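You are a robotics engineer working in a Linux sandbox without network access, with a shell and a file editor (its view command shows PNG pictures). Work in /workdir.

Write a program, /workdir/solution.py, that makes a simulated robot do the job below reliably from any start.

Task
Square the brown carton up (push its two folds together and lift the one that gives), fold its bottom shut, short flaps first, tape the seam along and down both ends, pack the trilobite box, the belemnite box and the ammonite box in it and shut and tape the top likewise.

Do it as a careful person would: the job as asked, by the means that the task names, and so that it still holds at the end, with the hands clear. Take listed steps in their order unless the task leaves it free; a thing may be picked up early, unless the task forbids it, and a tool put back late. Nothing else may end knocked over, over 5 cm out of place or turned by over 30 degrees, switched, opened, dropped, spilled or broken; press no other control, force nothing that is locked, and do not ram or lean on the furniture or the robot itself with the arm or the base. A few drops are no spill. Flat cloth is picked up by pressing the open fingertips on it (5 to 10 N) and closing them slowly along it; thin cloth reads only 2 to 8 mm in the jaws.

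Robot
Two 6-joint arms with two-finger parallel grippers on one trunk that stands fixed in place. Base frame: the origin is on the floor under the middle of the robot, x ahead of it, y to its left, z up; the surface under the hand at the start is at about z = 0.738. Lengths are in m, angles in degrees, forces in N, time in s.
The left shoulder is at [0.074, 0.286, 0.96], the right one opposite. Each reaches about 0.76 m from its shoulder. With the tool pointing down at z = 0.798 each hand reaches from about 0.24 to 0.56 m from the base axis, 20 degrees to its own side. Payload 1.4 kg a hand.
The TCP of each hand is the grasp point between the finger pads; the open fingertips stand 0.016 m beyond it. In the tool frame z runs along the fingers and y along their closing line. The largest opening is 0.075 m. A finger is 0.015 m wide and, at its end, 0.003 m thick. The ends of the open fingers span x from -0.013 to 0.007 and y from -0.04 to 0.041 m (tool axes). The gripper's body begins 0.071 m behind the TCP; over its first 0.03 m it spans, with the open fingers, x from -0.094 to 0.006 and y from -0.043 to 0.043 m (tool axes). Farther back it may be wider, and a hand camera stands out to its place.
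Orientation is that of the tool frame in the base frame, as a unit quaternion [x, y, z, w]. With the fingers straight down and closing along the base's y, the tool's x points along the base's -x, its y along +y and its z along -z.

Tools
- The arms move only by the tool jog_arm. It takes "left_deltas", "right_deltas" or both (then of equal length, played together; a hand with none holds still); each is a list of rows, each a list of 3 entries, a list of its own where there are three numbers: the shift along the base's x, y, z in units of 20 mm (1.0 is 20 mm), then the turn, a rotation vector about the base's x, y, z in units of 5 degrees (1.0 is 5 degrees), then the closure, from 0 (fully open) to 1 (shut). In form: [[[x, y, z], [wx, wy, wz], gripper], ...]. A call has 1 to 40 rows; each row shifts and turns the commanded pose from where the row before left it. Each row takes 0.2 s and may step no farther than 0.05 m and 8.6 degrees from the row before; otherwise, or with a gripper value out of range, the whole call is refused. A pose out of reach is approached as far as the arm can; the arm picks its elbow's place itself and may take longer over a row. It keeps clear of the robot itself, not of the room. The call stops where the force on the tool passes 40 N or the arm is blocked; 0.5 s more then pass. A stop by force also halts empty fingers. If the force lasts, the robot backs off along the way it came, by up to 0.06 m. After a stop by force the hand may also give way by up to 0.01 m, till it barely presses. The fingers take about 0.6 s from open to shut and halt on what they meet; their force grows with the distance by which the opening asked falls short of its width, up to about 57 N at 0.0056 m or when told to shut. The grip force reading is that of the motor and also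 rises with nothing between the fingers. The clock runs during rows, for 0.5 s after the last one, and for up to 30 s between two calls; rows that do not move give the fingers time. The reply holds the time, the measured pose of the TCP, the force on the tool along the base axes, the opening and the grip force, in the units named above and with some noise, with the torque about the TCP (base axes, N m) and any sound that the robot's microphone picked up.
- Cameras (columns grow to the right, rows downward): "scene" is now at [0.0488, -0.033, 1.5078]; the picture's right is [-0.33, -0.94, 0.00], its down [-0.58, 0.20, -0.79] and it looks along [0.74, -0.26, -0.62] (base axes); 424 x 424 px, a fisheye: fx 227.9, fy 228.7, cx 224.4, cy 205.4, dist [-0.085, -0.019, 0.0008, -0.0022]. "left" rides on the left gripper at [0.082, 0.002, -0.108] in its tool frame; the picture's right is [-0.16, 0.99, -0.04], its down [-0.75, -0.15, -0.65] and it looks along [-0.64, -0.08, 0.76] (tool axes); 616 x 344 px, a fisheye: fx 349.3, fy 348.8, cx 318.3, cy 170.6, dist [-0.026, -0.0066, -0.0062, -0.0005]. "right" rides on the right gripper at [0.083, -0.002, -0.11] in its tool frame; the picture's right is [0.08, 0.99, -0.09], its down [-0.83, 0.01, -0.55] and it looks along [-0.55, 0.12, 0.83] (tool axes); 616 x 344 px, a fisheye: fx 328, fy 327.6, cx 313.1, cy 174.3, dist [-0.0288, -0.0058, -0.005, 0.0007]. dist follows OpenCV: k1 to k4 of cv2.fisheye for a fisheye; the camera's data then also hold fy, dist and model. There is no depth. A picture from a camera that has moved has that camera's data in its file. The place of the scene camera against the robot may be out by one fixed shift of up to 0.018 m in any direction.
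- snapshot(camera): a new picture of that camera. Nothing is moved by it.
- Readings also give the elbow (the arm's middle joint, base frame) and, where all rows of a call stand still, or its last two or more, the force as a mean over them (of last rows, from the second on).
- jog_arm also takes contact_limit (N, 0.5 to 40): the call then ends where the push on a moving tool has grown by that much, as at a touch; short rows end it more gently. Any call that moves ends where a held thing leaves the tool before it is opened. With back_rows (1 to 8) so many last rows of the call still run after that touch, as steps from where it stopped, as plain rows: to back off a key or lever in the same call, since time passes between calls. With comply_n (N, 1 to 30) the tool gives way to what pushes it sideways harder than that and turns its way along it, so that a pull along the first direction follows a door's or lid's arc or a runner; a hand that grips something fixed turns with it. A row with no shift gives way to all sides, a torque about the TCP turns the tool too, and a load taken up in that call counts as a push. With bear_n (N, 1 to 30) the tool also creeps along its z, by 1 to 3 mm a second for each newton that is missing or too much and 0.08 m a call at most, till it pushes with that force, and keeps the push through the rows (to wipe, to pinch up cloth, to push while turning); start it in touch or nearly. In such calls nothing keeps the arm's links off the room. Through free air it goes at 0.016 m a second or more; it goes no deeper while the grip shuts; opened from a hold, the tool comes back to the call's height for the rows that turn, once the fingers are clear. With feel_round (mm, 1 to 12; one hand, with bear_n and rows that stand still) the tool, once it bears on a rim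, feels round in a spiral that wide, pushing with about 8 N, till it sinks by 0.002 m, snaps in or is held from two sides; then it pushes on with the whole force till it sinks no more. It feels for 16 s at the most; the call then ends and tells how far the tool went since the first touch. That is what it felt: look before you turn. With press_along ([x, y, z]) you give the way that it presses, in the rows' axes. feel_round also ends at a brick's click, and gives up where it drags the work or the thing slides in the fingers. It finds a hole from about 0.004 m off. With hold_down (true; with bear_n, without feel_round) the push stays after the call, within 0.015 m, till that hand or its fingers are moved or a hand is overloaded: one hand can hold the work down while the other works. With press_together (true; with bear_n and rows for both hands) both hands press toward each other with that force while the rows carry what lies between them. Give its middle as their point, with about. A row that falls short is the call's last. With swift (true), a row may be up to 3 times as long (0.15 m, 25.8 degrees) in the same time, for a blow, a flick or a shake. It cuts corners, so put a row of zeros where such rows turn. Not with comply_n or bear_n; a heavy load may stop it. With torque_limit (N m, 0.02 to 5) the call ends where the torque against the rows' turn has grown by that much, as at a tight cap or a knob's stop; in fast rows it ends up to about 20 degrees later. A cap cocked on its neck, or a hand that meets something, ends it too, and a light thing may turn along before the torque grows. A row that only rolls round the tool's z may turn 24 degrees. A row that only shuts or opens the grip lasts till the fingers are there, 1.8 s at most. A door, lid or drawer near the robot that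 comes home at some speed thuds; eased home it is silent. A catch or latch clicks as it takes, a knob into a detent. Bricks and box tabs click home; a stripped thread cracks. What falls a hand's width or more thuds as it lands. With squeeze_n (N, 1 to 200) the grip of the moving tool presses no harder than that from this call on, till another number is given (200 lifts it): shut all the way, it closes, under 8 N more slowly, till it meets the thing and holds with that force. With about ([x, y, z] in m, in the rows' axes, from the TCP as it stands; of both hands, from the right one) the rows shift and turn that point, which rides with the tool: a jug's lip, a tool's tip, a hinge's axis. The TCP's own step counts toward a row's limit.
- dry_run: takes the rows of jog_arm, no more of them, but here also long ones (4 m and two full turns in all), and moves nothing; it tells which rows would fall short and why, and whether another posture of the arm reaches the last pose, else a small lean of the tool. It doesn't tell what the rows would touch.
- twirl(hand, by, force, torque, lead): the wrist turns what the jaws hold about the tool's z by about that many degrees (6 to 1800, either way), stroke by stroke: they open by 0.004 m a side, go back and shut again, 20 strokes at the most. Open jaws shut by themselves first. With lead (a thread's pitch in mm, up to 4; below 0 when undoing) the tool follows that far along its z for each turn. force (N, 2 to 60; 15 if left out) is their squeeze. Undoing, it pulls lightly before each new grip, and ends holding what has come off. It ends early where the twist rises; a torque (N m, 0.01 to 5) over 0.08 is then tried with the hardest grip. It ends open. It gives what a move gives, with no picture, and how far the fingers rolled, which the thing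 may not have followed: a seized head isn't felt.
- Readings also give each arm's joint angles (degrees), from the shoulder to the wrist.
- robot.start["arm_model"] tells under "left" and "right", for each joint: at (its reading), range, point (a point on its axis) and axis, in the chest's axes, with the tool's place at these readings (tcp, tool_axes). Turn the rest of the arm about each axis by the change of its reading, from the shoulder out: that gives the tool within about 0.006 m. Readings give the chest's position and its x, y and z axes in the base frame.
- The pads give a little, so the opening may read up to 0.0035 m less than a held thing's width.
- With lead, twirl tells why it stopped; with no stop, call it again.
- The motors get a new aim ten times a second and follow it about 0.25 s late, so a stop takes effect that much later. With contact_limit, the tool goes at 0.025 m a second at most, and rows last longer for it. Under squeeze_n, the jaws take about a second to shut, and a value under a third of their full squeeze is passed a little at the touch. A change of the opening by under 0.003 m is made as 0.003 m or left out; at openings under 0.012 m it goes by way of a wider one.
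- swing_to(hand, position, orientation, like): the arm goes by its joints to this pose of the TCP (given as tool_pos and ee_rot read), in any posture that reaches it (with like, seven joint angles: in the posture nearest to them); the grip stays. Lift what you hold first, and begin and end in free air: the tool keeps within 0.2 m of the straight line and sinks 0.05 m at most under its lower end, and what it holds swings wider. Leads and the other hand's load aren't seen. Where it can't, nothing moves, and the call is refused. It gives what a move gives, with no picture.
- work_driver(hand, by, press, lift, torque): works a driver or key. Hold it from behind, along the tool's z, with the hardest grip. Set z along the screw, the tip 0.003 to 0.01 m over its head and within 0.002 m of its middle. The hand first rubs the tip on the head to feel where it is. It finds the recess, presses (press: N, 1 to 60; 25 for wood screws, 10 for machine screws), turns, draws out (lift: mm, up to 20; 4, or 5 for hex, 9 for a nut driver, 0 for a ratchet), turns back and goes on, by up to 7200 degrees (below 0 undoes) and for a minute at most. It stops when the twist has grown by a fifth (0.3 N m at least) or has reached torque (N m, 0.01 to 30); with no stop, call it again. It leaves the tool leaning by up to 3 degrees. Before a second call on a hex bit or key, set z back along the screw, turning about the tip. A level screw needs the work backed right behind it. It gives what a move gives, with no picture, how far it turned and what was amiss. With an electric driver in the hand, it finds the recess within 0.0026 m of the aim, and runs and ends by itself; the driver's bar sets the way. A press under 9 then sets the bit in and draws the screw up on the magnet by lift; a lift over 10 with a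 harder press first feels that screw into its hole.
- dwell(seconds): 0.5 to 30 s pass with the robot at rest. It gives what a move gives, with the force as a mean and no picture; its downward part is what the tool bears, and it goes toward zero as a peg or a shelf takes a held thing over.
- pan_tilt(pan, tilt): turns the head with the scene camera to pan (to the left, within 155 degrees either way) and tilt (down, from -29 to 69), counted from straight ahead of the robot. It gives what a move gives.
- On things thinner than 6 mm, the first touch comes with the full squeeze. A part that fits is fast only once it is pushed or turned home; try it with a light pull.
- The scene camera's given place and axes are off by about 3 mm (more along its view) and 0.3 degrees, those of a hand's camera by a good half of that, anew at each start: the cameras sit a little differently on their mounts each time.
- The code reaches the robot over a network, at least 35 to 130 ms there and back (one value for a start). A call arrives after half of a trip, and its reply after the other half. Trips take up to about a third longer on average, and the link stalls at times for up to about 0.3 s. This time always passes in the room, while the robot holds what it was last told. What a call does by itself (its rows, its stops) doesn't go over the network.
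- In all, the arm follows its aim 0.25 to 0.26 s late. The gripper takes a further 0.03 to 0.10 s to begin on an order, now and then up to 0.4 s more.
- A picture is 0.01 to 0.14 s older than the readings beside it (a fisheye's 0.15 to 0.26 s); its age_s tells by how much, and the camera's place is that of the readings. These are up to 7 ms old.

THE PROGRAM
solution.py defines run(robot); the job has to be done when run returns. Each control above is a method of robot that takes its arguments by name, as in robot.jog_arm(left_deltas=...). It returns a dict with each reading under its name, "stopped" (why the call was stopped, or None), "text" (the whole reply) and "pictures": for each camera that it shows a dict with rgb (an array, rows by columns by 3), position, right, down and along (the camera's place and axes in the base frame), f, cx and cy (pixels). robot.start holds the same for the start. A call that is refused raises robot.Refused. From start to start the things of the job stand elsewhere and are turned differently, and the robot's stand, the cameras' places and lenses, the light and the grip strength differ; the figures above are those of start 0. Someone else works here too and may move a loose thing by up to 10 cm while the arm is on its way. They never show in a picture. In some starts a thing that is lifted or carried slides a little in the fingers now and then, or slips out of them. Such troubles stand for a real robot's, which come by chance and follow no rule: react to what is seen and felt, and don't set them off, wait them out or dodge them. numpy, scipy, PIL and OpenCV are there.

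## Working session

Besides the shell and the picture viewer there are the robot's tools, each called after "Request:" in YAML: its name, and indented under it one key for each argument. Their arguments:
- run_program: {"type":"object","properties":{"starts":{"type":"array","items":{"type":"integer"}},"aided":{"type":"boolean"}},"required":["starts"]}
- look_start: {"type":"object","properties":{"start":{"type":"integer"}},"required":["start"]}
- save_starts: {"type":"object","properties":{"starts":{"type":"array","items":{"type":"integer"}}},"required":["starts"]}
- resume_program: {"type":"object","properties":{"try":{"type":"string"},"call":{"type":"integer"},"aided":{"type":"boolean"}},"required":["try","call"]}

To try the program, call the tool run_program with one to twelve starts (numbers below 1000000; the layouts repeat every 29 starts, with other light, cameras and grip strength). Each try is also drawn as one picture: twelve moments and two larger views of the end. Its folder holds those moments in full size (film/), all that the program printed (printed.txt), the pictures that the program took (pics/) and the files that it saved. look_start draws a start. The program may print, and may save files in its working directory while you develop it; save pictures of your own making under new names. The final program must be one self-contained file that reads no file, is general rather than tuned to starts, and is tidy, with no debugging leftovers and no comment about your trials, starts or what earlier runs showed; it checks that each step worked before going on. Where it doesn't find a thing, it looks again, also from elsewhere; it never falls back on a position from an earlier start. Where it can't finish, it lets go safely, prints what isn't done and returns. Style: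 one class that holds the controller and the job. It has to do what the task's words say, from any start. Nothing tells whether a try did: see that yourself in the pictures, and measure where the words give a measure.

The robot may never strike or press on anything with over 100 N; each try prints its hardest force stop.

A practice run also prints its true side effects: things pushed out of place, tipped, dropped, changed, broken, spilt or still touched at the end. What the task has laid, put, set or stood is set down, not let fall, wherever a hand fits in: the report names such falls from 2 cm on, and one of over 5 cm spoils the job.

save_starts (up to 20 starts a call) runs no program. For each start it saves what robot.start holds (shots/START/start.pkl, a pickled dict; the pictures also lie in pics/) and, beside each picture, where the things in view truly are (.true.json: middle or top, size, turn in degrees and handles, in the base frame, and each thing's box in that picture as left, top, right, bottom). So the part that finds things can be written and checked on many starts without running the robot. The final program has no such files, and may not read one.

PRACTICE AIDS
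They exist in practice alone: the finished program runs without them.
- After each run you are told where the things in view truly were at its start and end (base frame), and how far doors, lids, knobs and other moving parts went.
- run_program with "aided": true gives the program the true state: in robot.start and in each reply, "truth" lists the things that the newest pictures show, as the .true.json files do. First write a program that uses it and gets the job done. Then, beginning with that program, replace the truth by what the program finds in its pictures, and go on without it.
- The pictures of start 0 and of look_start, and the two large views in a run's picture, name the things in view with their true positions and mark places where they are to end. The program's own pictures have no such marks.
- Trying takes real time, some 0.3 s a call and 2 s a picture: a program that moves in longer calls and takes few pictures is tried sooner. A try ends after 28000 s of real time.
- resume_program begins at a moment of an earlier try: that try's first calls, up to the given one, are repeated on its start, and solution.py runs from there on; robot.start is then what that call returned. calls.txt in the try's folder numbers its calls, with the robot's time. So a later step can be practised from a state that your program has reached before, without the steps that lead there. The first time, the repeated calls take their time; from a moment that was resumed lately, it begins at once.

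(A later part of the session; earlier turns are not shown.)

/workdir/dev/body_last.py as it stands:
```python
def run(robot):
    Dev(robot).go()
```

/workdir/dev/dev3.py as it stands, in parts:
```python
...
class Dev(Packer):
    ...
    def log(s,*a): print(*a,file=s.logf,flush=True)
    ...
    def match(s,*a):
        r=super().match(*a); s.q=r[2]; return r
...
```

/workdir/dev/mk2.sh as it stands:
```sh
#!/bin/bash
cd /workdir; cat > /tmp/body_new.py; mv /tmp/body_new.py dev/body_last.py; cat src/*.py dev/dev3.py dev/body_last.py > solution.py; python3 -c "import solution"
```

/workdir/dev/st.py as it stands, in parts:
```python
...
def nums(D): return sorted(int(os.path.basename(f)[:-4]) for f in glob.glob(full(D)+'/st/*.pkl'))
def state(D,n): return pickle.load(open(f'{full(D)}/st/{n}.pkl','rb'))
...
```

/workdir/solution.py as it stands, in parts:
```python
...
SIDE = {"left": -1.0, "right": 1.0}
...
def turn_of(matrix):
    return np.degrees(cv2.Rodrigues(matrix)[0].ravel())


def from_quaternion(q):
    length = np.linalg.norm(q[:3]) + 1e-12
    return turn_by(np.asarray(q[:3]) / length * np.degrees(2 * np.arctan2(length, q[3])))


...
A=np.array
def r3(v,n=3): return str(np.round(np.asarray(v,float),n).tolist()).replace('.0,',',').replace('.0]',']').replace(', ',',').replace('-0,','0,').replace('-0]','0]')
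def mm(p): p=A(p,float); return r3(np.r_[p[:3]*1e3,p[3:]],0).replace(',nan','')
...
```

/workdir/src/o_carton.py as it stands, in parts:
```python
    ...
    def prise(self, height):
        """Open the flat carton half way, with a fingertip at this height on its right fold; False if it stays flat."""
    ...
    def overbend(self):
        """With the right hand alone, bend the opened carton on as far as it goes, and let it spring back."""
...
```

```bash
cd /workdir && cat src/o_carton.py; W=140 dev/lr 091_start2049 50 80
```

```text
    # ------------------------------------------------------------------ the carton between two fingertips

    def grasp(self):
        return HUGS[self.form.rim if self.form.posture == "standing" else self.form.posture]

    def outline(self):
        x, y, _ = np.abs([centre + (CORNERS * half) @ axes.T for centre, axes, half in carton_shape(self.form)]).max((0, 1))
        return np.vstack([border(x, y, 0.008, 7), CORNERS[1::2] * [x, y, 0.008]])

    def contact(self, hand, place, half, gap=0.0):
        """Where a fingertip is at this gap from the card, of which a wide one leads upward, and the way it presses."""
        way = -Z if self.form.posture == "flat" and half < 0.15 else SIDE[hand] * frame(place)[1][:, 1]
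        return at(place, -SIDE[hand] * half * Y) - min(gap, 0.027) * way + lack(0.027, gap) * Z, way

    def hug(self, half, *stops, trims=None, step=0.02, turn=6.0):
        """Lead both fingertips through stops: the place between them, the hands' axes, their gap to the card, their force."""
        paths = {hand: [] for hand in SIDE}
        for place, axes, gap, force in stops:
            for hand, path in paths.items():
                p, way = self.contact(hand, place, half, gap)
                path.append((p + (trims[hand] * Z if trims else 0), axes[hand], force * way))
        return self.sweep(paths, step=step, turn=turn)

    def flank(self, half, place, axes, gap=0.04):
        """Bring the shut fingertips near the card and look; return by how much the carton's place differs."""
        before, self.closure = self.carton, {hand: 1.0 for hand in SIDE}
        contacts = {hand: self.contact(hand, place, half, gap) for hand in SIDE}
        self.travel({hand: (p + 0.025 * (1 + way[2]) * Z, axes[hand]) for hand, (p, way) in contacts.items()})
        self.track()
        return self.carton - before

    def feel_table(self):
        """Touch the felt with both fingertips, to learn their heights."""
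        stops = {}
        for hand in SIDE:
            p, axes = self.aimed(hand, TIP)
            low = np.r_[p[:2], self.table + np.abs(axes[2, :2]) @ [0.006, 0.003]]
            stops[hand] = [(low + 0.006 * Z, axes), (low - 0.002 * Z, axes, -3 * Z)]
        self.sweep(stops, step=0.006)
        for hand in SIDE:
            self.shift[hand] = self.shift[hand] - np.clip(self.miss(hand)[2] - 0.001, -0.008, 0.008) * Z
        self.sweep({hand: own[:1] for hand, own in stops.items()})

    def plan_shove(self, goal):
        """The squeeze that takes the carton nearest to a goal: its ease, half its width, the places and hands' axes on the way."""
        way, shape, (*size, height, _) = goal - self.carton, carton_shape(self.form), self.grasp()
        t = np.linspace(0, 1, int(max(abs(way[3]) / 10, np.linalg.norm(way[:2]) / 0.025)) + 2)[:, None]
        courses = [self.carton + way * np.minimum(t * [k, k, 1, j], 1) - np.minimum(2 - np.abs(4 * t - 2), 1) * [back, aside, 0, 0]
                   for back, aside in ((0, 0), (0.025, 0), (0, 0.025), (0.025, 0.025), (0.045, 0)) for k, j in ((1, 1), (2.5, 1), (1, 2.5))]
        places = least(courses, [lack(self.room(own, self.outline(), "carton")[0], 0.02).sum() + i / 3000 for i, own in enumerate(courses)])
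        best = -np.inf, -1, None, None
        for quarter in range(4):
            first, half = wrap(self.carton[3] + 90 * quarter), size[1 - quarter % 2]
            own = places + [0, 0, height, first - self.carton[3]]
            own = own[np.cumprod(np.abs(own[:, 3] - 5) < 68) > 0]
            if len(own) < 2 or quarter % 2 and (self.form.posture == "lying" or shears(self.form)):
                continue
            axes, eases = {}, {}
            for hand, side in SIDE.items():
                twist = own[:, 3:] + SQUEEZES[:, 0] - SQUEEZES[:, 4] * (own[:, 3:] - first)
                axes[hand], eases[hand] = squeeze_axes(side, twist, *SQUEEZES[:, 1:4].T), np.ones(twist.shape)
                if self.form.posture == "flat":
                    eases[hand][axes[hand][..., 2, 2] > -0.77] = -1
                for i, place in enumerate(own):
                    alive = eases[hand][i] > -0.1
                    eases[hand][i:, alive] = np.minimum(eases[hand][i, alive], self.ease(
                        hand, self.contact(hand, place, half, 0.003)[0], axes[hand][i, alive], carton=placed(places[i], shape)))
            both = np.min([ease.max(1) for ease in eases.values()], 0)
            scores = t[:len(own), 0] * (1 + abs(way[3]) / 90) + 0.5 * both - 6 * lack(both, 0.2)
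            last = scores[1:].argmax() + 1
            if scores[last] > best[0]:
                picks = {hand: np.argmax(np.minimum(eases[hand][last], 0.6) - np.abs(SQUEEZES[:, 1]) / 400
                                         + (axes[hand][0] * self.aim[hand][1]).sum((1, 2)) / 20) for hand in SIDE}
                best = scores[last], both[last], half, [(own[i], {hand: axes[hand][i, picks[hand]] for hand in SIDE}) for i in range(last + 1)]
        return best[1:]

    def shove(self, goal, within=0.02):
        """Move and turn the carton on the table until it is at a place."""
        for _ in range(12):
            if apart(goal - self.carton) < within:
                return
            for target in (goal, self.carton - [0.03, 0, 0, 0], np.r_[(self.carton + IDEAL)[:2] / 2, self.carton[2:]]):
                ease, half, stops = self.plan_shove(target)
                if ease > -0.1:
                    break
            else:
                raise Trouble("the carton is out of reach")
            end = self.carton + stops[-1][0] - stops[0][0]
            error = self.flank(half, *stops[0])
            if apart(error) < 0.03:
                stops = [(place + error * share, axes) for (place, axes), share in zip(stops, np.linspace(1, 0, len(stops)))]
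                force = self.grasp()[3]
                self.hug(half, (*stops[0], 0.012, 0), (*stops[0], 0, 0), (*stops[0], 0, force), step=0.01)
                self.hug(half, *[(*stop, 0, force) for stop in stops + stops[-1:] * 2], *[(*stops[-1], gap, 0) for gap in (0, 0.02, 0.06)])
                self.set_carton(end)
                self.track()
        raise Trouble("the carton can't be brought into place")

    def choose_spot(self):
        """The place for the standing carton: near the ideal, with room to turn it and to swing it over."""
        places = self.places(0.01, [0])
        places[:, 3] = IDEAL[3]
        outline = np.vstack([ring(0.01 * Z, 0.125, 24), ring(0.01 * Z, 0.05), ring(0.12 * Z, 0.17, 16)]) * [0.8, 1, 1]
        things, felt = self.room(places, outline, "carton", "gun")
        stretch = lack(0.675, np.linalg.norm(places[:, :2] - shoulder("left")[:2], axis=1))
        return least(places, (places - IDEAL)[:, :2] ** 2 @ [32, 12] + 3 * lack(things, 0.05) + 8 * lack(things, 0.025)
                     + 6 * (lack(felt, 0.025) + stretch))

    def flat_place(self):
        """The place near its spot where the flat carton has room, and the left hand gets at its left fold."""
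        places = self.places(0.01, range(-25, 11, 5), self.spot, 0.2)
        things, felt = self.room(places, np.vstack([self.outline(), grid([-0.03, 0.03], [0.2], [0.008])]), "carton", "gun")
        cost = (np.linalg.norm(places[:, :2] - at(self.spot, 0.01, -0.04, 0)[:2], axis=1) + np.abs(places[:, 3] + 15) / 400
                + 5 * lack(things, 0.025) + 4 * lack(felt, -0.03))
        places, cost = places[np.argsort(cost)[:900]], np.sort(cost)[:900]
        tips = at_all(places, np.array([[0, 0.14, 0.014], [0, 0.18, 0.006]]))
        ease = np.max([self.ease("left", tips, squeeze_axes(-1, places[:, 3:], pitch, lean), carton=[]).min(1)
                       for pitch in (-12, 0, 12) for lean in (28, 37)], 0)
        return least(places, cost + lack(ease, 0.3))

    def square_up(self):
        """Push the flat carton's folds together, lift the right one and bend it past square, so that it stays square."""
        goal = self.flat_place()
        self.park_gun(goal)
        for height in (0.0092, 0.0085, 0.01, 0.0075, 0.011, 0.006, 0.0125) * 2:
            self.shove(goal, 0.018)
            if self.prise(height):
                return self.overbend()
        raise Trouble("the carton doesn't open")

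    def prise(self, height):
        """Open the flat carton half way, with a fingertip at this height on its right fold; False if it stays flat."""
        place, half = self.carton, (LONG + SHORT) / 2
        axes = {hand: self.stance(hand, at(place, grid([0], -side * (half + np.array([0.002, 0.011])), [0.006])),
                                  squeeze_axes(side, place[3], 0, 31 - 4 * side), touch=("table", "carton", "board"))[0]
                for hand, side in SIDE.items()}
        if apart(self.flank(half, place, axes, 0.011)) > 0.006:
            return False
        self.feel_table()
        trims = {"left": 0.001, "right": height - 0.0005}
        for _ in range(4):
            self.hug(half, (place, axes, 0.009, 0), (place, axes, 0.009, 0), (place, axes, 0, 3), trims=trims, step=0.004)
            left, right = (self.pose(hand, TIP)[0][2] - self.table for hand in SIDE)
            shut = self.span()
            held = abs(shut - 2 * half) < 0.01 and left < 0.008 and right < height + 0.0035
            self.note(shut, left, right)
            if not held or abs(right - height) < 0.0016:
                break
            trims["right"] -= 0.6 * np.clip(right - height, -0.005, 0.005)
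        if held:
            trims = {"left": -0.002, "right": trims["right"] - 0.008}
            self.set_carton(np.r_[at(place, 0, SHORT / 2, 0), place[3]], posture="lying", skew=-88)
            self.unfold(axes, trims, (6, 12), (10, 14), (12, 21), (15, 19), (20, 13), (27, 10), (35, 8), (42, 7), (50, 6))
            self.note(shut - self.span())
            if shut - self.span() > 0.018:
                self.unfold(axes, trims, *[(angle, 4) for angle in range(55, 96, 5)])
                return True
            self.unfold(axes, trims, (20, 4), (2, 3))
        self.hug(half, (place + [0, 0, 0.012, 0], axes, 0.01, 0), (place + [0, 0, 0.03, 0], axes, 0.01, 0))
        self.set_carton(place, posture="flat")
        self.track()
        return False

    def span(self):
        return np.linalg.norm(self.pose("left", TIP)[0] - self.pose("right", TIP)[0])

    def unfold(self, axes, trims, *stages):
        """Follow the right fold through these angles, while pushing the folds together with these forces."""
        stops = {hand: [] for hand in SIDE}
        for angle, force in stages:
            left, _, right, _ = at(self.carton, folds(angle))
            stops["left"].append((left + trims["left"] * Z, axes["left"], force * (unit(right - left) * [1, 1, 0] - 0.08 * Z)))
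            stops["right"].append((right + trims["right"] * Z, axes["right"], force * unit(left - right)))
        self.sweep(stops)

    def overbend(self):
        """With the right hand alone, bend the opened carton on as far as it goes, and let it spring back."""
        place, (_, axes), hand = self.carton, frame(self.carton), self.aim["right"][1]

        def stop(angle, along, onward=0.0):
            wall = axes @ rot("x", -angle)
            return (at(place, folds(angle)[2]), axes @ rot("x", -0.6 * np.clip(angle - 95, 0, 35)) @ axes.T @ hand,
                    wall @ [0, along, onward])

        self.move("right", stop(95, 4, 1))
        p, own = self.aimed("left", TIP)
        self.move("left", (p + axes @ [0, 0.012, 0.006], own), (p + axes @ [0, 0.025, 0.07], own))
        self.set_carton(place, skew=0)
        self.rest("left")
        self.move("right", *[stop(angle, 4, 0.6) for angle in range(100, 131, 5)], *[stop(angle, 2.4, 1.4) for angle in (135, 140, 143, 146, 146)])
        self.move("right", stop(146, 3.5, 2.5))
        self.call("dwell", seconds=15)
        self.move("right", *[stop(angle, 1.5, 0.6) for angle in range(140, 85, -6)])
        self.nudge("right", 0.06 * Z, step=0.01)
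        self.track()

    def plan_stand(self, place):
        """How easily the carton that lies here is stood up by its top flap; by which hand, through which poses, and where."""
        ways = grid(range(-60, 61, 10), np.arange(-0.06, 0.07, 0.02), (90, -90), (12, 20, 28))
        holds = rot("z", ways[:, 0]) @ rot("y", -90) @ rot("z", ways[:, 2]) @ DOWN
        arms = [0.013 - self.form.rim - FLAP, 0, SHORT + 1.5 * CARD] + ways[:, 1:2] * Y
        first, options = np.r_[at(place, self.form.rim - WALL / 2, 0, 0), place[3]], []
        *lower, upper = placed(place, carton_shape(self.form))
        for turn in (0, -15, 15, -30, 30):
            goal, poses = self.spot + [0, 0, 0, turn], []
            last = np.r_[at(goal, -SHORT / 2 - CARD, 0, 0), goal[3]]
            for angle, rise in ((0, 0.005), (28, 0.005), (45, 0.02), (60, 0.02), (75, 0.02), (87, 0.016), (87, -0.007), (87, 0.045)):
                edge, axes = frame(first + (last - first) * min(angle / 75, 1))
                poses.append((edge + arms @ (axes @ rot("y", angle)).T + rise * Z, axes @ rot("y", np.maximum(angle, ways[:, 3])) @ holds))
            for hand in SIDE:
                ease = np.min([self.ease(hand, poses[0][0] - back * frame(first)[1][:, 0], poses[0][1], TCP, opening=opening, carton=sides)
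                               for back, opening, sides in ((0, 0.04, lower), (0.045, 0.04, lower), (0, 0.09, [upper]))]
                              + [self.ease(hand, *pose, TCP, carton=[]) for pose in poses[1:]], 0)
                score = np.minimum(ease, 0.4 + ease / 5) - np.abs(ways) @ [1 / 500, 1.5, 0, 1 / 300] / 2 - abs(turn) / 200
                options.append((score.max(), hand, [(p[score.argmax()], axes[score.argmax()]) for p, axes in poses], goal))
        return max(options, key=lambda option: option[0])

    def lying_place(self, turn):
        """The place with this heading, near its spot, where the lying carton has room."""
        places = self.places(0.01, [turn], self.spot, 0.12)
        things, felt = self.room(places, self.outline(), "carton")
        return least(places, np.linalg.norm((places - self.spot)[:, :2] * [2, 1], axis=1) + 8 * lack(things, 0.02) + 4 * lack(felt, -0.04))

    def stand_up(self):
        """Take the lying carton by its top flap and stand it on its far end."""
        for _ in range(7):
            if self.form.posture == "standing":
                return
            ease, hand, poses, goal = self.plan_stand(self.carton)
            if ease < 0.05:
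                self.shove(max(map(self.lying_place, (-30, -15, 20, 35)), key=lambda place: self.plan_stand(place)[0]))
                _, hand, poses, goal = self.plan_stand(self.carton)
            before, flap, (p, axes) = self.carton, self.obstacles["carton"][3][0], poses[0]
            self.rest(MATE[hand])
            self.closure[hand] = 0.45
            self.travel({hand: (p - 0.045 * frame(before)[1][:, 0], axes)}, TCP)
            if self.track() > 0.02:
                continue
            self.move(hand, (p + self.obstacles["carton"][3][0] - flap, axes), point=TCP, step=0.012)
            self.jaws(hand, 0, squeeze_n=12)
            self.move(hand, poses[1], point=TCP, step=0.012, turn=3)
            held = 0.0015 < self.width(hand) and self.move(hand, *poses[2:-1], point=TCP, step=0.009, turn=3, squeeze_n=30)
            self.jaws(hand, 0.03)
            self.nudge(hand, 0.052 * Z if held else -0.03 * frame(before)[1][:, 0], step=0.015)
            self.set_carton(goal, posture="standing", flaps=(0, 0, 0, 0))
            self.rest(hand)
            view = self.look()
            self.track(view)
            if not self.is_open(view):
                self.set_carton(before, posture="lying")
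                self.track(view)
        raise Trouble("the carton can't be stood up")

    def lay_down(self):
        """Tip the upended carton over between two fingertips on its short walls, so that its open end faces the robot."""
        half = LONG / 2 + CARD
        arc = np.array([[-0.025, 0.11, 0], [-0.045, 0.14, 15], [-0.06, 0.157, 40], [-0.025, 0.146, 40], [0.01, 0.13, 40], [0.045, 0.097, 40]])
        options = grid(range(-70, -9, 15), range(-20, 41, 15), (30, 40, 52), (-30, 0, 30))
        for _ in range(5):
            self.shove(self.spot, 0.03)
            places, holds = np.array([np.r_[at(self.carton, x, 0, z), self.carton[3]] for x, z, _ in arc]), {}
            turns = rot("z", self.carton[3]) @ rot("y", arc[:, 2])
            for hand, side in SIDE.items():
                own = rot("y", options[:, 0]) @ squeeze_axes(side, side * options[:, 1], 0, *options[:, 2:].T)
                ease = np.min([self.ease(hand, self.contact(hand, place, half, 0.002)[0], turn @ own,
                                         carton=placed(place, [(TCP, np.eye(3), np.array([0.13, half, 0.11]))]))
                               for place, turn in zip(places, turns)], 0)
                holds[hand] = least(own, np.abs(options - [-55, 20, 40, 0]).sum(1) / 400 - np.minimum(ease, 0.7))
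                self.note(hand, ease.max())
            stances = [{hand: turn @ holds[hand] for hand in SIDE} for turn in turns]
            error = self.flank(half, places[0], stances[0])
            if apart(error) > 0.03:
                continue
            stops = list(zip(places + error, stances))
            self.hug(half, (*stops[0], 0.015, 0), (*stops[0], 0, 0), (*stops[0], 0, 9), step=0.01)
            self.hug(half, *[(*stop, 0, 9) for stop in stops[1:3]], step=0.009, turn=4)
            self.peek()
            self.hug(half, *[(*stop, 0, 9) for stop in stops[3:]], (*stops[-1], 0, 0), (*stops[-1], 0.025, 0), step=0.009)
            self.set_carton(np.r_[at(self.carton, 0.04, 0, 0), self.carton[3]], posture="lying", rim=UPRIGHT)
            self.rest(*SIDE)
            view = self.look()
            self.track(view, posture="standing", flaps=(0, 0, 0, 0))
            if self.is_open(view):
                return
            self.track(view, rim=UPENDED, flaps=(90, 90, 90, 90))
            if (self.stripe(view, grid([0], np.linspace(-0.08, 0.08, 9), [UPENDED + CARD])) > 1.5 * TAPED).sum() < 5:
                return self.track(view, posture="lying", rim=UPRIGHT)
        raise Trouble("the carton can't be tipped over")
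50 t93 hug l [413,-145,816] e[7,-1,0] | r [337,-416,817] e[3,-1,2] C=[372,-277,752,-16,0]
 seen [371,-278] -15 moved 2 q0.98 err[-1,-1]1
52 t95 travel<flank l [421,-100,772] e[3,4,2] | r [322,-454,769] e[-2,-1,0] 
 seen [371,-278] -15 moved 0 q0.98 err[-1,-1]1
54 t97 feel_table<prise l [418,-95,741] e[0,9,-3] F[0,-1,-3] | r [321,-456,746] e[-3,-3,1] F[0,1,-4] 
55 t98 feel_table<prise l [419,-99,750] e[1,5,-2] | r [324,-456,750] e[-1,-3,-2] 
56 t100 hug<prise l [414,-116,749] e[-1,-1,3] F[-1,-2,0] | r [323,-441,752] e[-4,1,-2] F[1,2,1] C=[373,-276,752,-16,0]
 note 0.338 0.00388 0.00704
57 t102 hug<prise l [408,-130,757] e[-7,-16,11] F[0,0,0] | r [323,-426,756] e[-4,16,2] F[1,0,1] C=[376,-260,752,-17,0]
 note 0.307 0.0118 0.0116
58 t103 hug<prise l [421,-101,773] e[3,3,-2] | r [325,-456,771] e[1,-4,-4] C=[376,-256,752,-17,0]
 seen [376,-258] -16 moved 21 q0.98 err[-1,-1]0
! prise False 
60 t105 travel<flank l [414,-124,799] e[-1,0,4] | r [334,-390,792] e[-2,2,-4] 
 seen [376,-256] -16 moved 2 q0.98 err[-1,0]1
62 t107 hug l [413,-121,756] e[-2,1,0] F[0,0,-5] | r [335,-390,755] e[-2,0,-1] F[0,0,-4] C=[376,-257,752,-17,1]
63 t110 hug l [408,-148,814] e[2,-3,-2] | r [337,-416,816] e[3,-1,0] C=[374,-273,752,-17,0]
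 seen [373,-274] -16 moved 6 q0.98 err[-1,-1]1
65 t111 travel<flank l [427,-97,773] e[4,4,3] | r [321,-448,769] e[-2,0,-1] 
 seen [373,-274] -16 moved 1 q0.98 err[-1,-1]1
67 t113 feel_table<prise l [425,-93,745] e[2,7,0] F[-1,-1,-4] | r [320,-451,745] e[-3,-2,1] F[0,1,-4] 
68 t114 feel_table<prise l [424,-95,749] e[1,5,-4] | r [322,-450,752] e[-1,-2,0] 
69 t116 hug<prise l [420,-113,753] e[0,-2,7] F[-1,-3,-1] | r [320,-435,754] e[-6,3,1] F[1,3,0] C=[375,-271,752,-17,0]
 note 0.337 0.00776 0.00903
70 t120 unfold<prise l [409,-136,763] e[-11,-25,17] F[0,-1,-1] | r [341,-366,861] e[1,24,5] F[0,0,0] C=[378,-258,752,-17,0]
 note 0.0789
71 t123 unfold<prise l [414,-124,754] e[-6,-13,8] F[0,0,-1] | r [367,-281,888] e[-1,11,0] F[0,0,0] 
! prise True 
72 t124 overbend r [364,-296,878] e[-4,-4,-10] F[0,0,0] 
73 t125 overbend l [430,-86,816] e[3,1,-1] C=[381,-248,752,-17,0]
74 t130 travel<rest l [281,456,995] e[0,2,5] 
75 t133 overbend r [392,-200,821] e[-5,-8,-6] F[0,0,0] 
76 t134 overbend r [389,-204,815] e[-8,-12,-11] F[0,0,0] 
78 t152 overbend r [360,-313,885] e[-2,-1,-3] F[0,0,0] 
79 t154 overbend r [363,-314,947] e[1,-1,-1] 
 seen [401,-182] -17 moved 26 sk-89 q0.98 err[20,66]0
== 3 turning its bottom up call 81
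! plan_stand (0.361 left ([320,-95,895] z[0.17,-0.96,-0.23]x[0.88,0.26,-0.41]) [410,-240,745,10]) 1.1s
```

```bash
cd /workdir; python3 - <<'EOF'
import glob,re
for D in sorted(glob.glob('runs/0[7-9]*/log.txt')):
    L=open(D).read().splitlines(); out=[];cur=[];w=''
    for l in L:
        m=re.match(r'(\d+) t(\d+) (\S+)',l)
        if m: w=m[3]
        if l.startswith('  note') and 'prise' in w: cur.append('/'.join('%.1f'%(float(x)*1e3) if float(x)<.02 else '%.0f'%(float(x)*1e3) for x in l.split()[1:]))
        if l.startswith('! prise'): out.append(' '.join(cur)+(' T' if 'True' in l else ' F')); cur=[]
    if out: print(D[5:8],D[14:-8],' | '.join(out))
EOF
```

```text
4-- leaflet: square, turn over, short flaps, long flaps, tape (about 45mm down both ends), upright, same on top. boxes: trilobite blue, belemnite green, ammonite red
5:- dev/base.py (Dev class), dev/mk.sh (stdin body -> solution.py), dev/viz.py (ortho, tile, save). run folder = cwd of program, log.txt there. program may read /workdir/... in dev
6-- jog_arm: commanded pose persists between calls; out-of-reach row ENDS call (key '... out of reach ...'), stop => commanded=measured. "held thing left the tool" stop exists
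--
19-- robot plate: x<0.17, z 0.81..0.87, |y|<0.46
20:- run18: finger on 3.5mm strip missed. run19: hand leaned 40deg at right fold rested on the gun (start 17) -> need collision model. fingertip looks rounded ~4.5mm
21-- dev/fake.py RUN [call] = dry run of solution.py offline (prints NEAR/MARGIN). Dev.play raises on stops (d.strict)
--
23-- run21: strip hold-down failed twice again (tip ends on felt). give up on strip. collision model matches the robot's refusal (gap 0)
24:- run23: flaps stop at -3deg outward (5N), residual -0.8. flaps inset ~4mm from folds (slot ~7.5mm). a hold-down at near edge can't stop rolling about that edge
25-- run25/26: closed tip enters slot only 2-3mm; opening jaws rides out. NB a jaws-only call while pressing relaxes the press during the call and may say 'out of reach' though commanded pose PERSISTS (resync wrong then)
--
--
47-- run50/51: gun parking OK. flat side-squeeze: left tip at 5mm rides over. TOP-DRAG (2.5-4N each, 2 tips) works (finger-card mu > felt-card)
48:- run52: prise failed at right 4.6-6.6mm, ok at 7.8. overbend ok (79). route hooked the top fold -> approach from >=4cm; 3N lift slips when carton sheared to 65
49:- run53: prise window: right tip 7.9..10.8mm (>=12 rides over), left <=5.4. run55-59: finger-card mu ~0.35-0.4 at light loads: lifting slips if wall angle <80. truth entries can be STALE (only things in newest picture)
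50-- run56-63: shut fingertip grips (mu~0.5, pad) only within ~38deg of the surface normal; beyond 45deg the shell touches, mu~0.12. no creep. side squeeze self-aligns yaw without friction
--
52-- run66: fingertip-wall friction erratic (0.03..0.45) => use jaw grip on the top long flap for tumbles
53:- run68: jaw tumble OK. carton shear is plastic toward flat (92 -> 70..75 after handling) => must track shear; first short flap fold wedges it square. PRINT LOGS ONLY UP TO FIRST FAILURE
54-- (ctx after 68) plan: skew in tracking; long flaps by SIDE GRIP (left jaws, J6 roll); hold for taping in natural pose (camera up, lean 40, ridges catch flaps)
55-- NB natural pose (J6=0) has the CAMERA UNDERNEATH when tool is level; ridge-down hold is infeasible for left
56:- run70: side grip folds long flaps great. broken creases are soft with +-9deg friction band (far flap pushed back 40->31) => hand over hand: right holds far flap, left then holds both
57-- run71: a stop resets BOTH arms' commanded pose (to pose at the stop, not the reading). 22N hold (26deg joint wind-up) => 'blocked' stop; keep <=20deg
078 2032 352/5.3/7.6 F | 318/11.9/8.2 F | 346/4.3/8.1 347/4.8/9.7 37 T
078 2037 337/7.7/7.7 32 T
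078 2044 323/13.6/8.2 F | 340/6.6/6.0 342/8.9/7.7 F | 342/7.5/9.1 36 T
078 2050 338/5.2/3.6 338/4.5/8.9 35 T
079 2035 339/4.7/5.8 340/3.3/8.2 30 T
079 2044 341/5.8/6.8 341/5.3/8.2 34 T
081 2030 338/5.9/6.1 339/5.2/11.0 338/5.7/9.1 30 T
081 2035 302/12.0/10.6 F | 339/2.2/7.7 32 T
081 2039 339/5.7/7.7 33 T
081 2042 296/20/4.0 F |  F
081 2046 337/4.7/9.1 32 T
081 2048 339/6.5/4.5 340/6.5/7.6 300/12.6/14.0 F | 339/6.3/4.9 339/7.1/8.0 33 T
091 2030 300/19.0/3.8 F | 340/5.7/5.6 340/4.9/10.9 340/6.1/7.3 2.6 F | 339/6.2/7.2 296/21/6.9 F | 339/4.6/4.0 338/5.4/8.5 29 T
091 2035 340/4.7/8.4 33 T
091 2036 336/5.3/8.1 33 T
091 2042 297/20/3.9 F | 341/6.0/4.2 342/3.6/9.9 31 T
091 2045 341/4.7/4.6 342/2.6/10.1 32 T
091 2046 338/4.0/9.2 32 T
091 2048 338/5.8/4.4 339/4.0/10.1 36 T
091 2049 338/3.9/7.0 307/11.8/11.6 F | 337/7.8/9.0 79 T
```

```bash
cd /workdir && grep "choose_spot\|flat_place" runs/091_start2030/log.txt; W=170 Q=s/x/x/ dev/lr 091_start2030 164 180; W=170 Q=s/x/x/ dev/lr 091_start2035 80 104
```

```text
! choose_spot [450,-340,737,10] 
! flat_place [400,-410,737,5] 0.5s
164 t310 bend_long<crease_long l [397,-275,940] e[-1,1,-5] F[0,1,-8] w3 q[50,49,80,-24,63,37] C=[456,-334,854,24,90] fbf=42 lw=88 btf=5
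165 t313 bend_long l [415,-268,908] e[-1,0,-3] F[0,1,-6] w3 q[46,63,76,-44,53,78] fbf=80
166 t315 bend_long l [393,-278,948] e[-2,-1,0] F[0,1,-1] w3 q[51,48,80,-24,65,34] fbf=38
167 t317 jaws l [395,-277,948] e[-1,0,0] F[0,1,-1] w20 q[51,48,80,-24,65,34] 
168 t318 fold_flaps l [376,-232,940] e[-1,3,-8] w20 q[50,39,96,-29,64,33] fbf=39
169 t321 travel<hold_flaps l [416,-301,995] e[-4,-4,5] w45 q[60,57,36,25,93,1] 
 seen [460,-335] 25 moved 4 q0.96 err[3,-1]1
171 t324 hold_flaps l [428,-288,924] e[-4,-1,2] F[2,0,-4] w45 q[58,55,54,9,92,0] C=[458,-334,854,24,90] fbf=63 btf=7
 STOP row 7 (left hand): the arm was blocked (hand on something outside); the commanded pose is now the measured one 
 SWING 173 left None
 SWING 174 right None
175 t329 hold_flaps r [505,-379,899] e[-8,0,-3] F[1,0,-10] q[-15,30,81,53,68,-56] C=[457,-334,854,24,90] fbf=66 btf=6
175 t329 hold_flaps l [433,-293,928] e[-3,-8,24] F[1,-1,-1] w45 q[58,55,57,2,90,1] 
TROUBLE the long flaps can't be held shut
81 t169 travel<rest l [327,345,992] e[1,-2,2] w30 q[-11,-10,107,63,89,1] 
! plan_short z[0.25,-0.52,-0.82]x[0.08,-0.83,0.55] 
82 t174 travel<press_short r [420,-347,1026] e[-1,-10,23] q[15,6,96,67,123,-89] 
 seen [398,-209] 10 moved 0 sk-5 q0.97 err[1,-3]-0
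84 t175 press_short r [413,-327,1002] e[-3,-13,23] q[14,6,102,62,123,-90] 
85 t178 press_short r [403,-267,964] e[-6,-25,38] F[5,-2,-15] q[26,13,104,62,128,-75] C=[401,-192,860,10,90] lw=75 rbf=12
 seen [398,-193] 8 moved 16 sk-15 q0.96 err[-3,-1]-2
87 t180 press_short r [414,-259,916] e[-4,-9,25] F[4,-4,-12] q[28,18,106,55,124,-73] C=[418,-212,860,5,90] fbf=-3 lw=86 bbf=-3 rbf=70
 # 88 scene C=[416,-211,860,5,90] fbf=-2 lw=87 bbf=-1 rbf=71
 seen [415,-212] 6 moved 25 sk-6 q0.96 err[-2,-1]1
89 t183 release_short<press_short r [429,-289,1036] e[4,-13,30] q[23,13,85,76,125,-79] C=[423,-202,860,7,90] fbf=-1 lw=86 rbf=37
 seen [423,-203] 6 moved 12 q0.96 err[0,-1]-1
91 t184 travel<rest l [328,345,992] e[2,-1,2] w30 q[-11,-10,107,63,89,1] 
! plan_short z[0.22,-0.53,-0.82]x[0.04,-0.84,0.55] 
92 t185 travel<press_short r [439,-305,1021] e[3,-14,28] q[21,16,85,74,125,-78] 
 seen [422,-202] 6 moved 1 sk-5 q0.96 err[-1,-1]-1
94 t186 press_short r [431,-283,992] e[-1,-15,24] q[21,16,92,68,125,-78] 
95 t189 press_short r [422,-244,942] e[-9,-7,16] F[4,-4,-9] q[26,21,96,64,123,-72] C=[425,-200,860,7,90] lw=85 bbf=-2 rbf=51
 seen [423,-201] 8 moved 3 sk-6 q0.97 err[-2,-1]1
97 t191 press_short r [426,-263,907] e[-9,-14,19] F[3,-3,-9] q[26,23,100,58,123,-71] C=[427,-200,860,7,90] lw=87 bbf=-1 rbf=74
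 seen [425,-201] 7 moved 2 q0.96 err[-2,-1]0
99 t193 release_short<press_short r [441,-274,1034] e[6,-10,28] q[24,19,77,80,125,-74] C=[430,-187,860,7,90] lw=86 rbf=39
 seen [429,-188] 6 moved 14 q0.95 err[-1,-1]-1
101 t198 travel<flank l [419,-62,870] e[4,-3,2] q[35,29,101,10,70,64] | r [436,-331,892] e[-6,-13,24] q[-27,24,107,50,27,-93] 
 seen [429,-188] 7 moved 2 q0.95 err[-1,-1]0
103 t201 hug l [421,-88,836] e[5,-2,6] F[0,-5,0] q[38,36,100,4,71,66] | r [433,-297,851] e[-10,-6,20] F[10,14,-12] q[-22,26,116,34,27,-84] C=[442,-190,860,13,90] lw=83 bb
104 t204 hug l [387,-105,867] e[10,-3,4] q[44,28,105,4,77,75] | r [424,-373,890] e[1,-14,26] q[-34,31,98,68,28,-112] C=[416,-236,860,16,90]
 seen [415,-236] 17 moved 19 sk-6 q0.95 err[-1,-1]1
```

```bash
cd /workdir && W=190 Q=s/x/x/ dev/lr 091_start2035 60 81 'seen|#'; sed -n 78,86p runs/091_start2035/calls.txt | cut -c1-250; ls runs/091_start2035 | grep -v "^v"
```

```text
60 t108 overbend l [425,-97,814] e[4,-1,0] q[36,59,58,42,57,27] C=[396,-207,816,-15,0] lw=97
61 t112 travel<rest l [279,454,994] e[-2,-1,4] q[-38,-10,106,63,89,-1] 
62 t115 overbend r [379,-226,837] e[-13,-25,13] F[1,4,-12] q[10,26,103,51,89,24] C=[405,-167,796,-15,0] lw=135
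63 t116 overbend r [379,-228,834] e[-13,-27,10] F[1,4,-12] q[10,26,103,51,90,24] C=[406,-165,796,-15,0]
65 t135 overbend r [356,-337,911] e[-4,-14,25] F[4,10,-19] q[-21,16,103,63,65,-6] C=[402,-194,817,-14,0] lw=92
66 t136 overbend r [360,-337,972] e[0,-15,27] q[-21,14,90,76,64,-7] 
== 3 turning its bottom up call 68
! plan_stand (0.378 left ([311,-126,893] z[0.2,-0.95,-0.23]x[0.87,0.29,-0.41]) [400,-230,742,10]) 1.1s
69 t140 travel<rest r [279,-469,1018] e[-2,-14,28] q[-37,-6,98,71,91,-3] 
70 t147 travel<stand_up l [270,-125,880] e[1,5,-10] w41 q[65,24,148,-70,76,-66] fbf=1 lw=91 bbf=1
72 t148 stand_up l [322,-127,898] e[9,2,5] w41 q[58,28,139,-67,71,-68] 
73 t151 jaws<stand_up l [322,-132,904] e[9,-3,11] w12 q[58,28,138,-68,70,-69] C=[405,-198,818,-14,1] lw=89 bbf=-9
74 t153 stand_up l [325,-170,978] e[3,-1,0] w3 q[65,18,124,-43,85,-64] C=[376,-216,862,-5,27] lw=88 bbf=-2
75 t159 stand_up l [455,-159,966] e[7,2,5] w3 q[44,36,77,6,60,-20] C=[396,-208,865,10,87] lw=86 bbf=0
76 t160 jaws<stand_up l [455,-160,967] e[6,1,6] w30 q[44,36,77,5,59,-20] C=[397,-206,860,10,90]
77 t162 stand_up l [460,-177,1009] e[8,-1,0] w30 q[44,36,67,15,59,-20] 
78 t166 travel<rest l [286,455,994] e[5,0,4] w30 q[-38,-9,106,62,88,-1] 
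! is_open True 
== 4 folding the bottom call 80
81 t169 travel<rest l [327,345,992] e[1,-2,2] w30 q[-11,-10,107,63,89,1] 
! plan_short z[0.25,-0.52,-0.82]x[0.08,-0.83,0.55] 
78 166.5 s jog_arm
79 166.6 s snapshot
80 166.9 s snapshot
81 168.7 s jog_arm
82 173.7 s jog_arm
83 173.7 s snapshot
84 175.1 s jog_arm
85 178.2 s jog_arm
86 178.3 s snapshot
calls.txt
film
film.png
log.txt
pics
printed.txt
solution.py
st
```

```bash
cd /workdir && W=250 Q=s/x/x/ dev/lr 091_start2035 50 59 'seen|#'; cat dev/st.py | head -30; dev/py - <<'EOF'
from st import *
import solution as S
D='/workdir/runs/091_start2035'
for n in nums(D):
    if 40<n<84:
        st=state(D,n); r=st['shot'][2]
        print(n,[ (mm(st['sent'][h][0]-A(r[h+'_tool_pos'])), r3(turn_of(st['sent'][h][1]@from_quaternion(r[h+'_ee_rot']).T),1)) for h in SIDE])
EOF
```

```text
50 t92 hug l [412,-141,811] e[6,3,-2] q[46,66,38,53,68,-4] | r [335,-417,813] e[2,-2,0] q[-38,26,114,43,63,-10] C=[372,-282,750,-15,0]
52 t95 travel<flank l [417,-105,759] e[0,4,-8] q[38,65,58,38,58,28] | r [322,-459,766] e[-1,0,-1] q[-42,41,102,50,66,-30] 
54 t96 feel_table<prise l [416,-104,738] e[-1,5,-4] F[0,-1,-3] q[38,67,59,34,58,29] | r [320,-460,743] e[-3,-2,1] F[0,1,-4] q[-42,44,102,46,66,-31] 
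55 t97 feel_table<prise l [420,-108,748] e[3,1,-2] q[38,66,59,33,58,29] | r [320,-459,746] e[-3,0,-3] q[-42,44,102,47,66,-31] 
56 t99 hug<prise l [416,-119,747] e[2,1,4] F[-1,-4,-1] q[38,68,57,33,57,30] | r [321,-445,751] e[-5,3,0] F[1,3,1] q[-40,42,104,46,65,-29] C=[374,-279,750,-16,0]
 note 0.34 0.00471 0.00837
57 t103 unfold<prise l [416,-120,747] e[2,0,3] F[-2,-6,-1] q[39,68,57,33,57,30] | r [339,-397,854] e[0,3,1] F[2,6,-2] q[-32,26,104,59,64,-21] C=[382,-256,801,-15,0] lw=51
 note 0.0333
58 t106 unfold<prise l [416,-118,745] e[2,2,1] F[-1,-4,-1] q[38,68,57,33,57,30] | r [367,-295,886] e[1,6,0] F[0,1,-1] q[-15,17,108,54,62,-2] C=[396,-206,817,-15,1] lw=98
! prise True 
59 t106 overbend r [367,-299,884] e[1,2,-1] F[-1,0,-3] q[-16,17,108,54,62,-2] C=[396,-207,817,-15,0]
import sys,glob,pickle,os; sys.path[:0]=['/workdir','/workdir/dev']
from solution import *
import solution as S
def tile(ims,cols):
    h=max(i.shape[0] for i in ims); w=max(i.shape[1] for i in ims)
    W=np.zeros((-(-len(ims)//cols)*h,cols*w,3),np.uint8)
    for k,i in enumerate(ims): W[k//cols*h:k//cols*h+i.shape[0],k%cols*w:k%cols*w+i.shape[1]]=np.clip(i,0,255)
    return W
def show(ims,cols): cv2.imwrite('/tmp/a.png',tile(ims,cols)[...,::-1])
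def full(D): return D if '/' in D else sorted(glob.glob(f'/workdir/runs/{D}*' if len(D)==3 else f'/workdir/runs/*{D}'))[-1]
def nums(D): return sorted(int(os.path.basename(f)[:-4]) for f in glob.glob(full(D)+'/st/*.pkl'))
def state(D,n): return pickle.load(open(f'{full(D)}/st/{n}.pkl','rb'))
def load(D,n):
    st=state(D,n)
    class R: start=st['shot'][2]
    d=Packer(R); d.__dict__.update(st); d.form=Form(*d.form); return d
def view(d,st): d.reading=st['shot'][2]; return d.prepare(*st['shot'][:2])
46 [('[0,-3,2]', '[-0.2,-1,0.4]'), ('[-2,0,-5]', '[0.6,0.7,-0.6]')]
48 [('[2,-5,-2]', '[-1,0.3,0.4]'), ('[2,1,-7]', '[1.1,0.6,-0.8]')]
51 [('[-3,-4,17]', '[-1,0.4,-0.1]'), ('[3,0,10]', '[0.1,-0.5,-0.4]')]
53 [('[3,-4,17]', '[-2.5,-0.3,0.8]'), ('[-3,-3,-2]', '[-0.1,0.7,0.7]')]
67 [('[-7,0,-3]', '[0.2,0.9,-0.2]'), ('[1,13,-18]', '[2,-1.2,0.5]')]
68 [('[-7,0,-3]', '[0.2,0.9,-0.2]'), ('[1,13,-18]', '[2,-1.2,0.5]')]
71 [('[-9,-3,0]', '[-1.2,-1.8,-0.4]'), ('[0,12,-26]', '[1.2,-0.4,-0.8]')]
79 [('[-13,-1,-4]', '[-0.1,1.8,1.2]'), ('[0,12,-26]', '[1.1,-0.4,-0.6]')]
80 [('[-13,-1,-4]', '[-0.1,1.8,1.2]'), ('[0,12,-26]', '[1.1,-0.4,-0.6]')]
83 [('[-9,0,-2]', '[0.8,0.7,0]'), ('[8,14,-23]', '[-2.6,1,-0.1]')]
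```

```bash
cd /workdir && dev/mk2.sh <<'EOF'
def run(robot):
    s=Dev(robot,'091_start2035',51)
    old=s.call
    def call(name,**a):
        r=old(name,**a); s.log('TEXT',s.n,{k:v for k,v in r.items() if not k.startswith(('left_','right_','chest','head')) and k not in('text','truth','pictures')}); return r
    Dev.SKIP+=('call',); s.call=call
    if s.prise(0.0092): s.overbend()
EOF
```

```text
(no output)
```

Request:
resume_program:
  try: "091_start2035"
  call: 51
  aided: true

```text
start 2035: the program ran to its end; ended at 136 s after 16 calls; force stops 0; side effects: none; picture: runs/092_start2035/film.png
truly, at the start (base frame, m): brown carton middle [0.332, -0.206, 0.745], turned -66.0 degrees; trilobite box middle [0.439, 0.026, 0.77], turned -91.0 degrees; brown carton inside top [0.296, -0.222, 0.817], turned -66.0 degrees; belemnite box middle [0.358, 0.02, 0.77], turned 78.0 degrees; ammonite box middle [0.263, 0.024, 0.77], turned -103.0 degrees; loan board middle [0.35, 0.023, 0.75], turned -97.0 degrees; brown carton left bottom flap middle [0.249, -0.211, 0.751], turned to 0.0 degrees (shut 90.0, open 0.0); brown carton front bottom flap middle [0.258, -0.24, 0.745], turned to 0.0 degrees (shut 90.0, open 0.0); brown carton left wall middle [0.319, -0.179, 0.751], turned to 2.0 degrees (shut 90.0, open 0.0); brown carton back bottom flap middle [0.316, -0.367, 0.754], turned to 0.0 degrees (shut 90.0, open 0.0); brown carton left top flap middle [0.39, -0.146, 0.751], turned to 0.0 degrees (shut 90.0, open 0.0); brown carton back wall middle [0.39, -0.333, 0.754], turned to 178.0 degrees (shut 90.0, open 0.0); brown carton front top flap middle [0.406, -0.172, 0.745], turned to 0.0 degrees (shut 90.0, open 0.0); brown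 carton back top flap middle [0.464, -0.3, 0.754], turned to 0.0 degrees (shut 90.0, open 0.0); carton leaflet middle [0.653, -0.329, 0.876], turned -87.0 degrees; red tape gun middle [0.294, -0.609, 0.772], turned 6.0 degrees
truly, at the end (base frame, m): brown carton middle [0.393, -0.215, 0.745], turned -106.0 degrees; trilobite box middle [0.439, 0.026, 0.77], turned -91.0 degrees; brown carton inside top [0.355, -0.205, 0.817], turned -106.0 degrees; belemnite box middle [0.358, 0.02, 0.77], turned 78.0 degrees; ammonite box middle [0.263, 0.024, 0.77], turned -103.0 degrees; brown carton back wall middle [0.395, -0.21, 0.889], turned to 87.8 degrees (shut 90.0, open 0.0); brown carton right wall middle [0.367, -0.311, 0.817], turned to 92.2 degrees (shut 90.0, open 0.0); brown carton back bottom flap middle [0.317, -0.188, 0.889], turned to -0.0 degrees (shut 90.0, open 0.0); brown carton right bottom flap middle [0.292, -0.29, 0.817], turned to -0.0 degrees (shut 90.0, open 0.0); brown carton back top flap middle [0.473, -0.232, 0.889], turned to 0.0 degrees (shut 90.0, open 0.0); brown carton right top flap middle [0.441, -0.332, 0.817], turned to -0.0 degrees (shut 90.0, open 0.0); brown carton front bottom flap middle [0.315, -0.193, 0.745], turned to 0.0 degrees (shut 90.0, open 0.0); brown carton front top flap middle [0.472, -0.237, 0.745], turned to 0.3 degrees (shut 90.0, open 0.0); brown carton left wall middle [0.422, -0.115, 0.817], turned to 92.2 degrees (shut 90.0, open 0.0); brown carton left bottom flap middle [0.347, -0.094, 0.817], turned to -0.0 degrees (shut 90.0, open 0.0); brown carton left top flap middle [0.496, -0.136, 0.817], turned to 1.4 degrees (shut 90.0, open 0.0)
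truly, parts that move: brown carton left bottom flap turns from 90 (shut) to 0 (open) degrees: 0 at the start, 0 to 0 on the way, -0 at the end; brown carton front bottom flap turns from 90 (shut) to 0 (open) degrees: 0 at the start, 0 to 0 on the way, 0 at the end; brown carton left wall turns from 90 (shut) to 0 (open) degrees: 2 at the start, 2 to 135 on the way, 92.2 at the end; brown carton back bottom flap turns from 90 (shut) to 0 (open) degrees: 0 at the start, 0 to 0 on the way, -0 at the end; brown carton left top flap turns from 90 (shut) to 0 (open) degrees: 0 at the start, 0 to 2.4 on the way, 1.4 at the end; brown carton back wall turns from 90 (shut) to 0 (open) degrees: 178 at the start, 45 to 178 on the way, 87.8 at the end; brown carton front top flap turns from 90 (shut) to 0 (open) degrees: 0 at the start, 0 to 0.3 on the way, 0.3 at the end; brown carton back top flap turns from 90 (shut) to 0 (open) degrees: 0 at the start, 0 to 0 on the way, 0 at the end
```

```bash
cd /workdir && W=330 dev/lr 092 57 70 'seen|#'
```

```text
57 t103 unfold<prise l [417,-117,746] e[3,-1,2] F[-2,-6,-1] | r [338,-395,855] e[-1,0,1] F[2,6,-3] C=[384,-256,801,-15,0] lw=51
 note 0.032
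TEXT 58 {'stopped': None, 't': 105.6, "left joints allow a turn about the tool's z of": [150.0, -90.0], "right joints allow a turn about the tool's z of": [120.0, -120.0]}
58 t106 unfold<prise l [417,-116,744] e[3,0,0] F[-1,-3,0] | r [362,-298,887] e[-3,0,0] F[1,3,-3] C=[395,-209,818,-16,1] lw=98
! prise True 
TEXT 59 {'stopped': None, 't': 106.5, "right joints allow a turn about the tool's z of": [120.0, -120.0]}
59 t106 overbend r [362,-300,885] e[-4,-3,-1] F[0,1,-5] lw=97
TEXT 60 {'stopped': None, 't': 108.1, "left joints allow a turn about the tool's z of": [150.0, -90.0]}
60 t108 overbend l [423,-92,811] e[2,-1,-3] C=[395,-209,816,-16,0]
TEXT 61 {'stopped': None, 't': 112.6, "left joints allow a turn about the tool's z of": [120.0, -130.0]}
61 t113 travel<rest l [278,454,993] e[-3,0,3] 
TEXT 62 {'stopped': None, 't': 115.5, "right joints allow a turn about the tool's z of": [90.0, -150.0]}
62 t116 overbend r [381,-218,845] e[-11,-21,21] F[1,4,-16] C=[406,-169,796,-16,0] lw=135
TEXT 63 {'stopped': None, 't': 116.3, "right joints allow a turn about the tool's z of": [90.0, -150.0]}
63 t116 overbend r [381,-218,844] e[-11,-21,20] F[1,3,-17] 
TEXT 64 {'stopped': None, 't': 131.8}
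TEXT 65 {'stopped': None, 't': 134.4, "right joints allow a turn about the tool's z of": [130.0, -110.0]}
65 t134 overbend r [357,-320,884] e[-2,-1,-1] F[1,1,-1] C=[394,-212,817,-16,0] lw=93
TEXT 66 {'stopped': None, 't': 136.2, "right joints allow a turn about the tool's z of": [130.0, -110.0]}
66 t136 overbend r [359,-320,946] e[-1,-2,0] lw=92
TEXT 67 {'stopped': None, 'taken': ''}
```

```bash
cd /workdir && ls runs/091_start2030/film; grep -h "hold_flaps" runs/091_start20{42,45,48}/log.txt | grep "F\[" | grep -v travel | cut -c1-110 | awk 'NR%2==0'; python3 -c "
import cv2,numpy as np,glob
D='runs/091_start2030/'
I=cv2.imread(D+'film.png'); J=cv2.imread(sorted(glob.glob(D+'film/*'))[11]); print(J.shape)
a=cv2.resize(cv2.imread(D+'v170_scene.png')[90:230,160:340],None,fx=3,fy=3,interpolation=cv2.INTER_CUBIC)
cv2.imwrite('/tmp/a.png',np.hstack([a[:400],I[600:,640:]]))"
```

```text
00_0s.png
01_36s.png
02_79s.png
03_98s.png
04_115s.png
05_148s.png
06_194s.png
07_248s.png
08_257s.png
09_271s.png
10_302s.png
11_329s.png
163 t313 hold_flaps<fold_flaps l [430,-179,902] e[-6,3,-7] F[0,0,-19] w44 q[43,54,51,39,50,-37]  fbf=90
249 t486 hold_flaps<tape l [459,-208,902] e[-3,-2,-7] F[-1,2,-18] w45 q[47,53,55,22,68,-15] 
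497 t896 hold_flaps<fold_flaps l [448,-222,833] e[-7,2,-9] F[0,0,-19] w45 q[49,59,60,13,70,-14]  ftf=90
553 t1005 hold_flaps<tape l [461,-201,833] e[-4,4,-8] F[0,0,-19] w45 q[46,57,62,13,68,-17] 
146 t285 hold_flaps<fold_flaps l [403,-197,896] e[2,3,-6] F[-1,1,-19] w45 q[46,50,60,32,56,-26]  C=[389,-254,8
204 t400 hold_flaps<tape l [440,-210,895] e[2,1,-7] F[-2,1,-19] w45 q[48,51,60,22,74,-8] 
409 t752 hold_flaps<fold_flaps l [434,-206,827] e[-1,6,-8] F[-1,1,-19] w45 q[49,55,70,9,75,-8]  ftf=90
463 t859 hold_flaps<tape l [449,-198,827] e[2,6,-8] F[-2,1,-19] w44 q[46,57,66,12,70,-12] 
146 t286 hold_flaps<fold_flaps l [385,-133,909] e[-4,0,-6] F[1,0,-19] w45 q[48,27,98,4,68,-14]  fbf=90
204 t404 hold_flaps<tape l [456,-154,909] e[-5,-4,-6] F[0,1,-18] w44 q[45,38,80,9,72,-11] 
414 t759 hold_flaps<fold_flaps l [464,-143,841] e[-7,2,-7] F[1,0,-20] w44 q[42,46,83,2,65,-18]  ftf=90
468 t872 hold_flaps<tape l [460,-145,840] e[-7,1,-7] F[0,0,-19] w44 q[44,44,86,-1,69,-14] 
(400, 640, 3)
```

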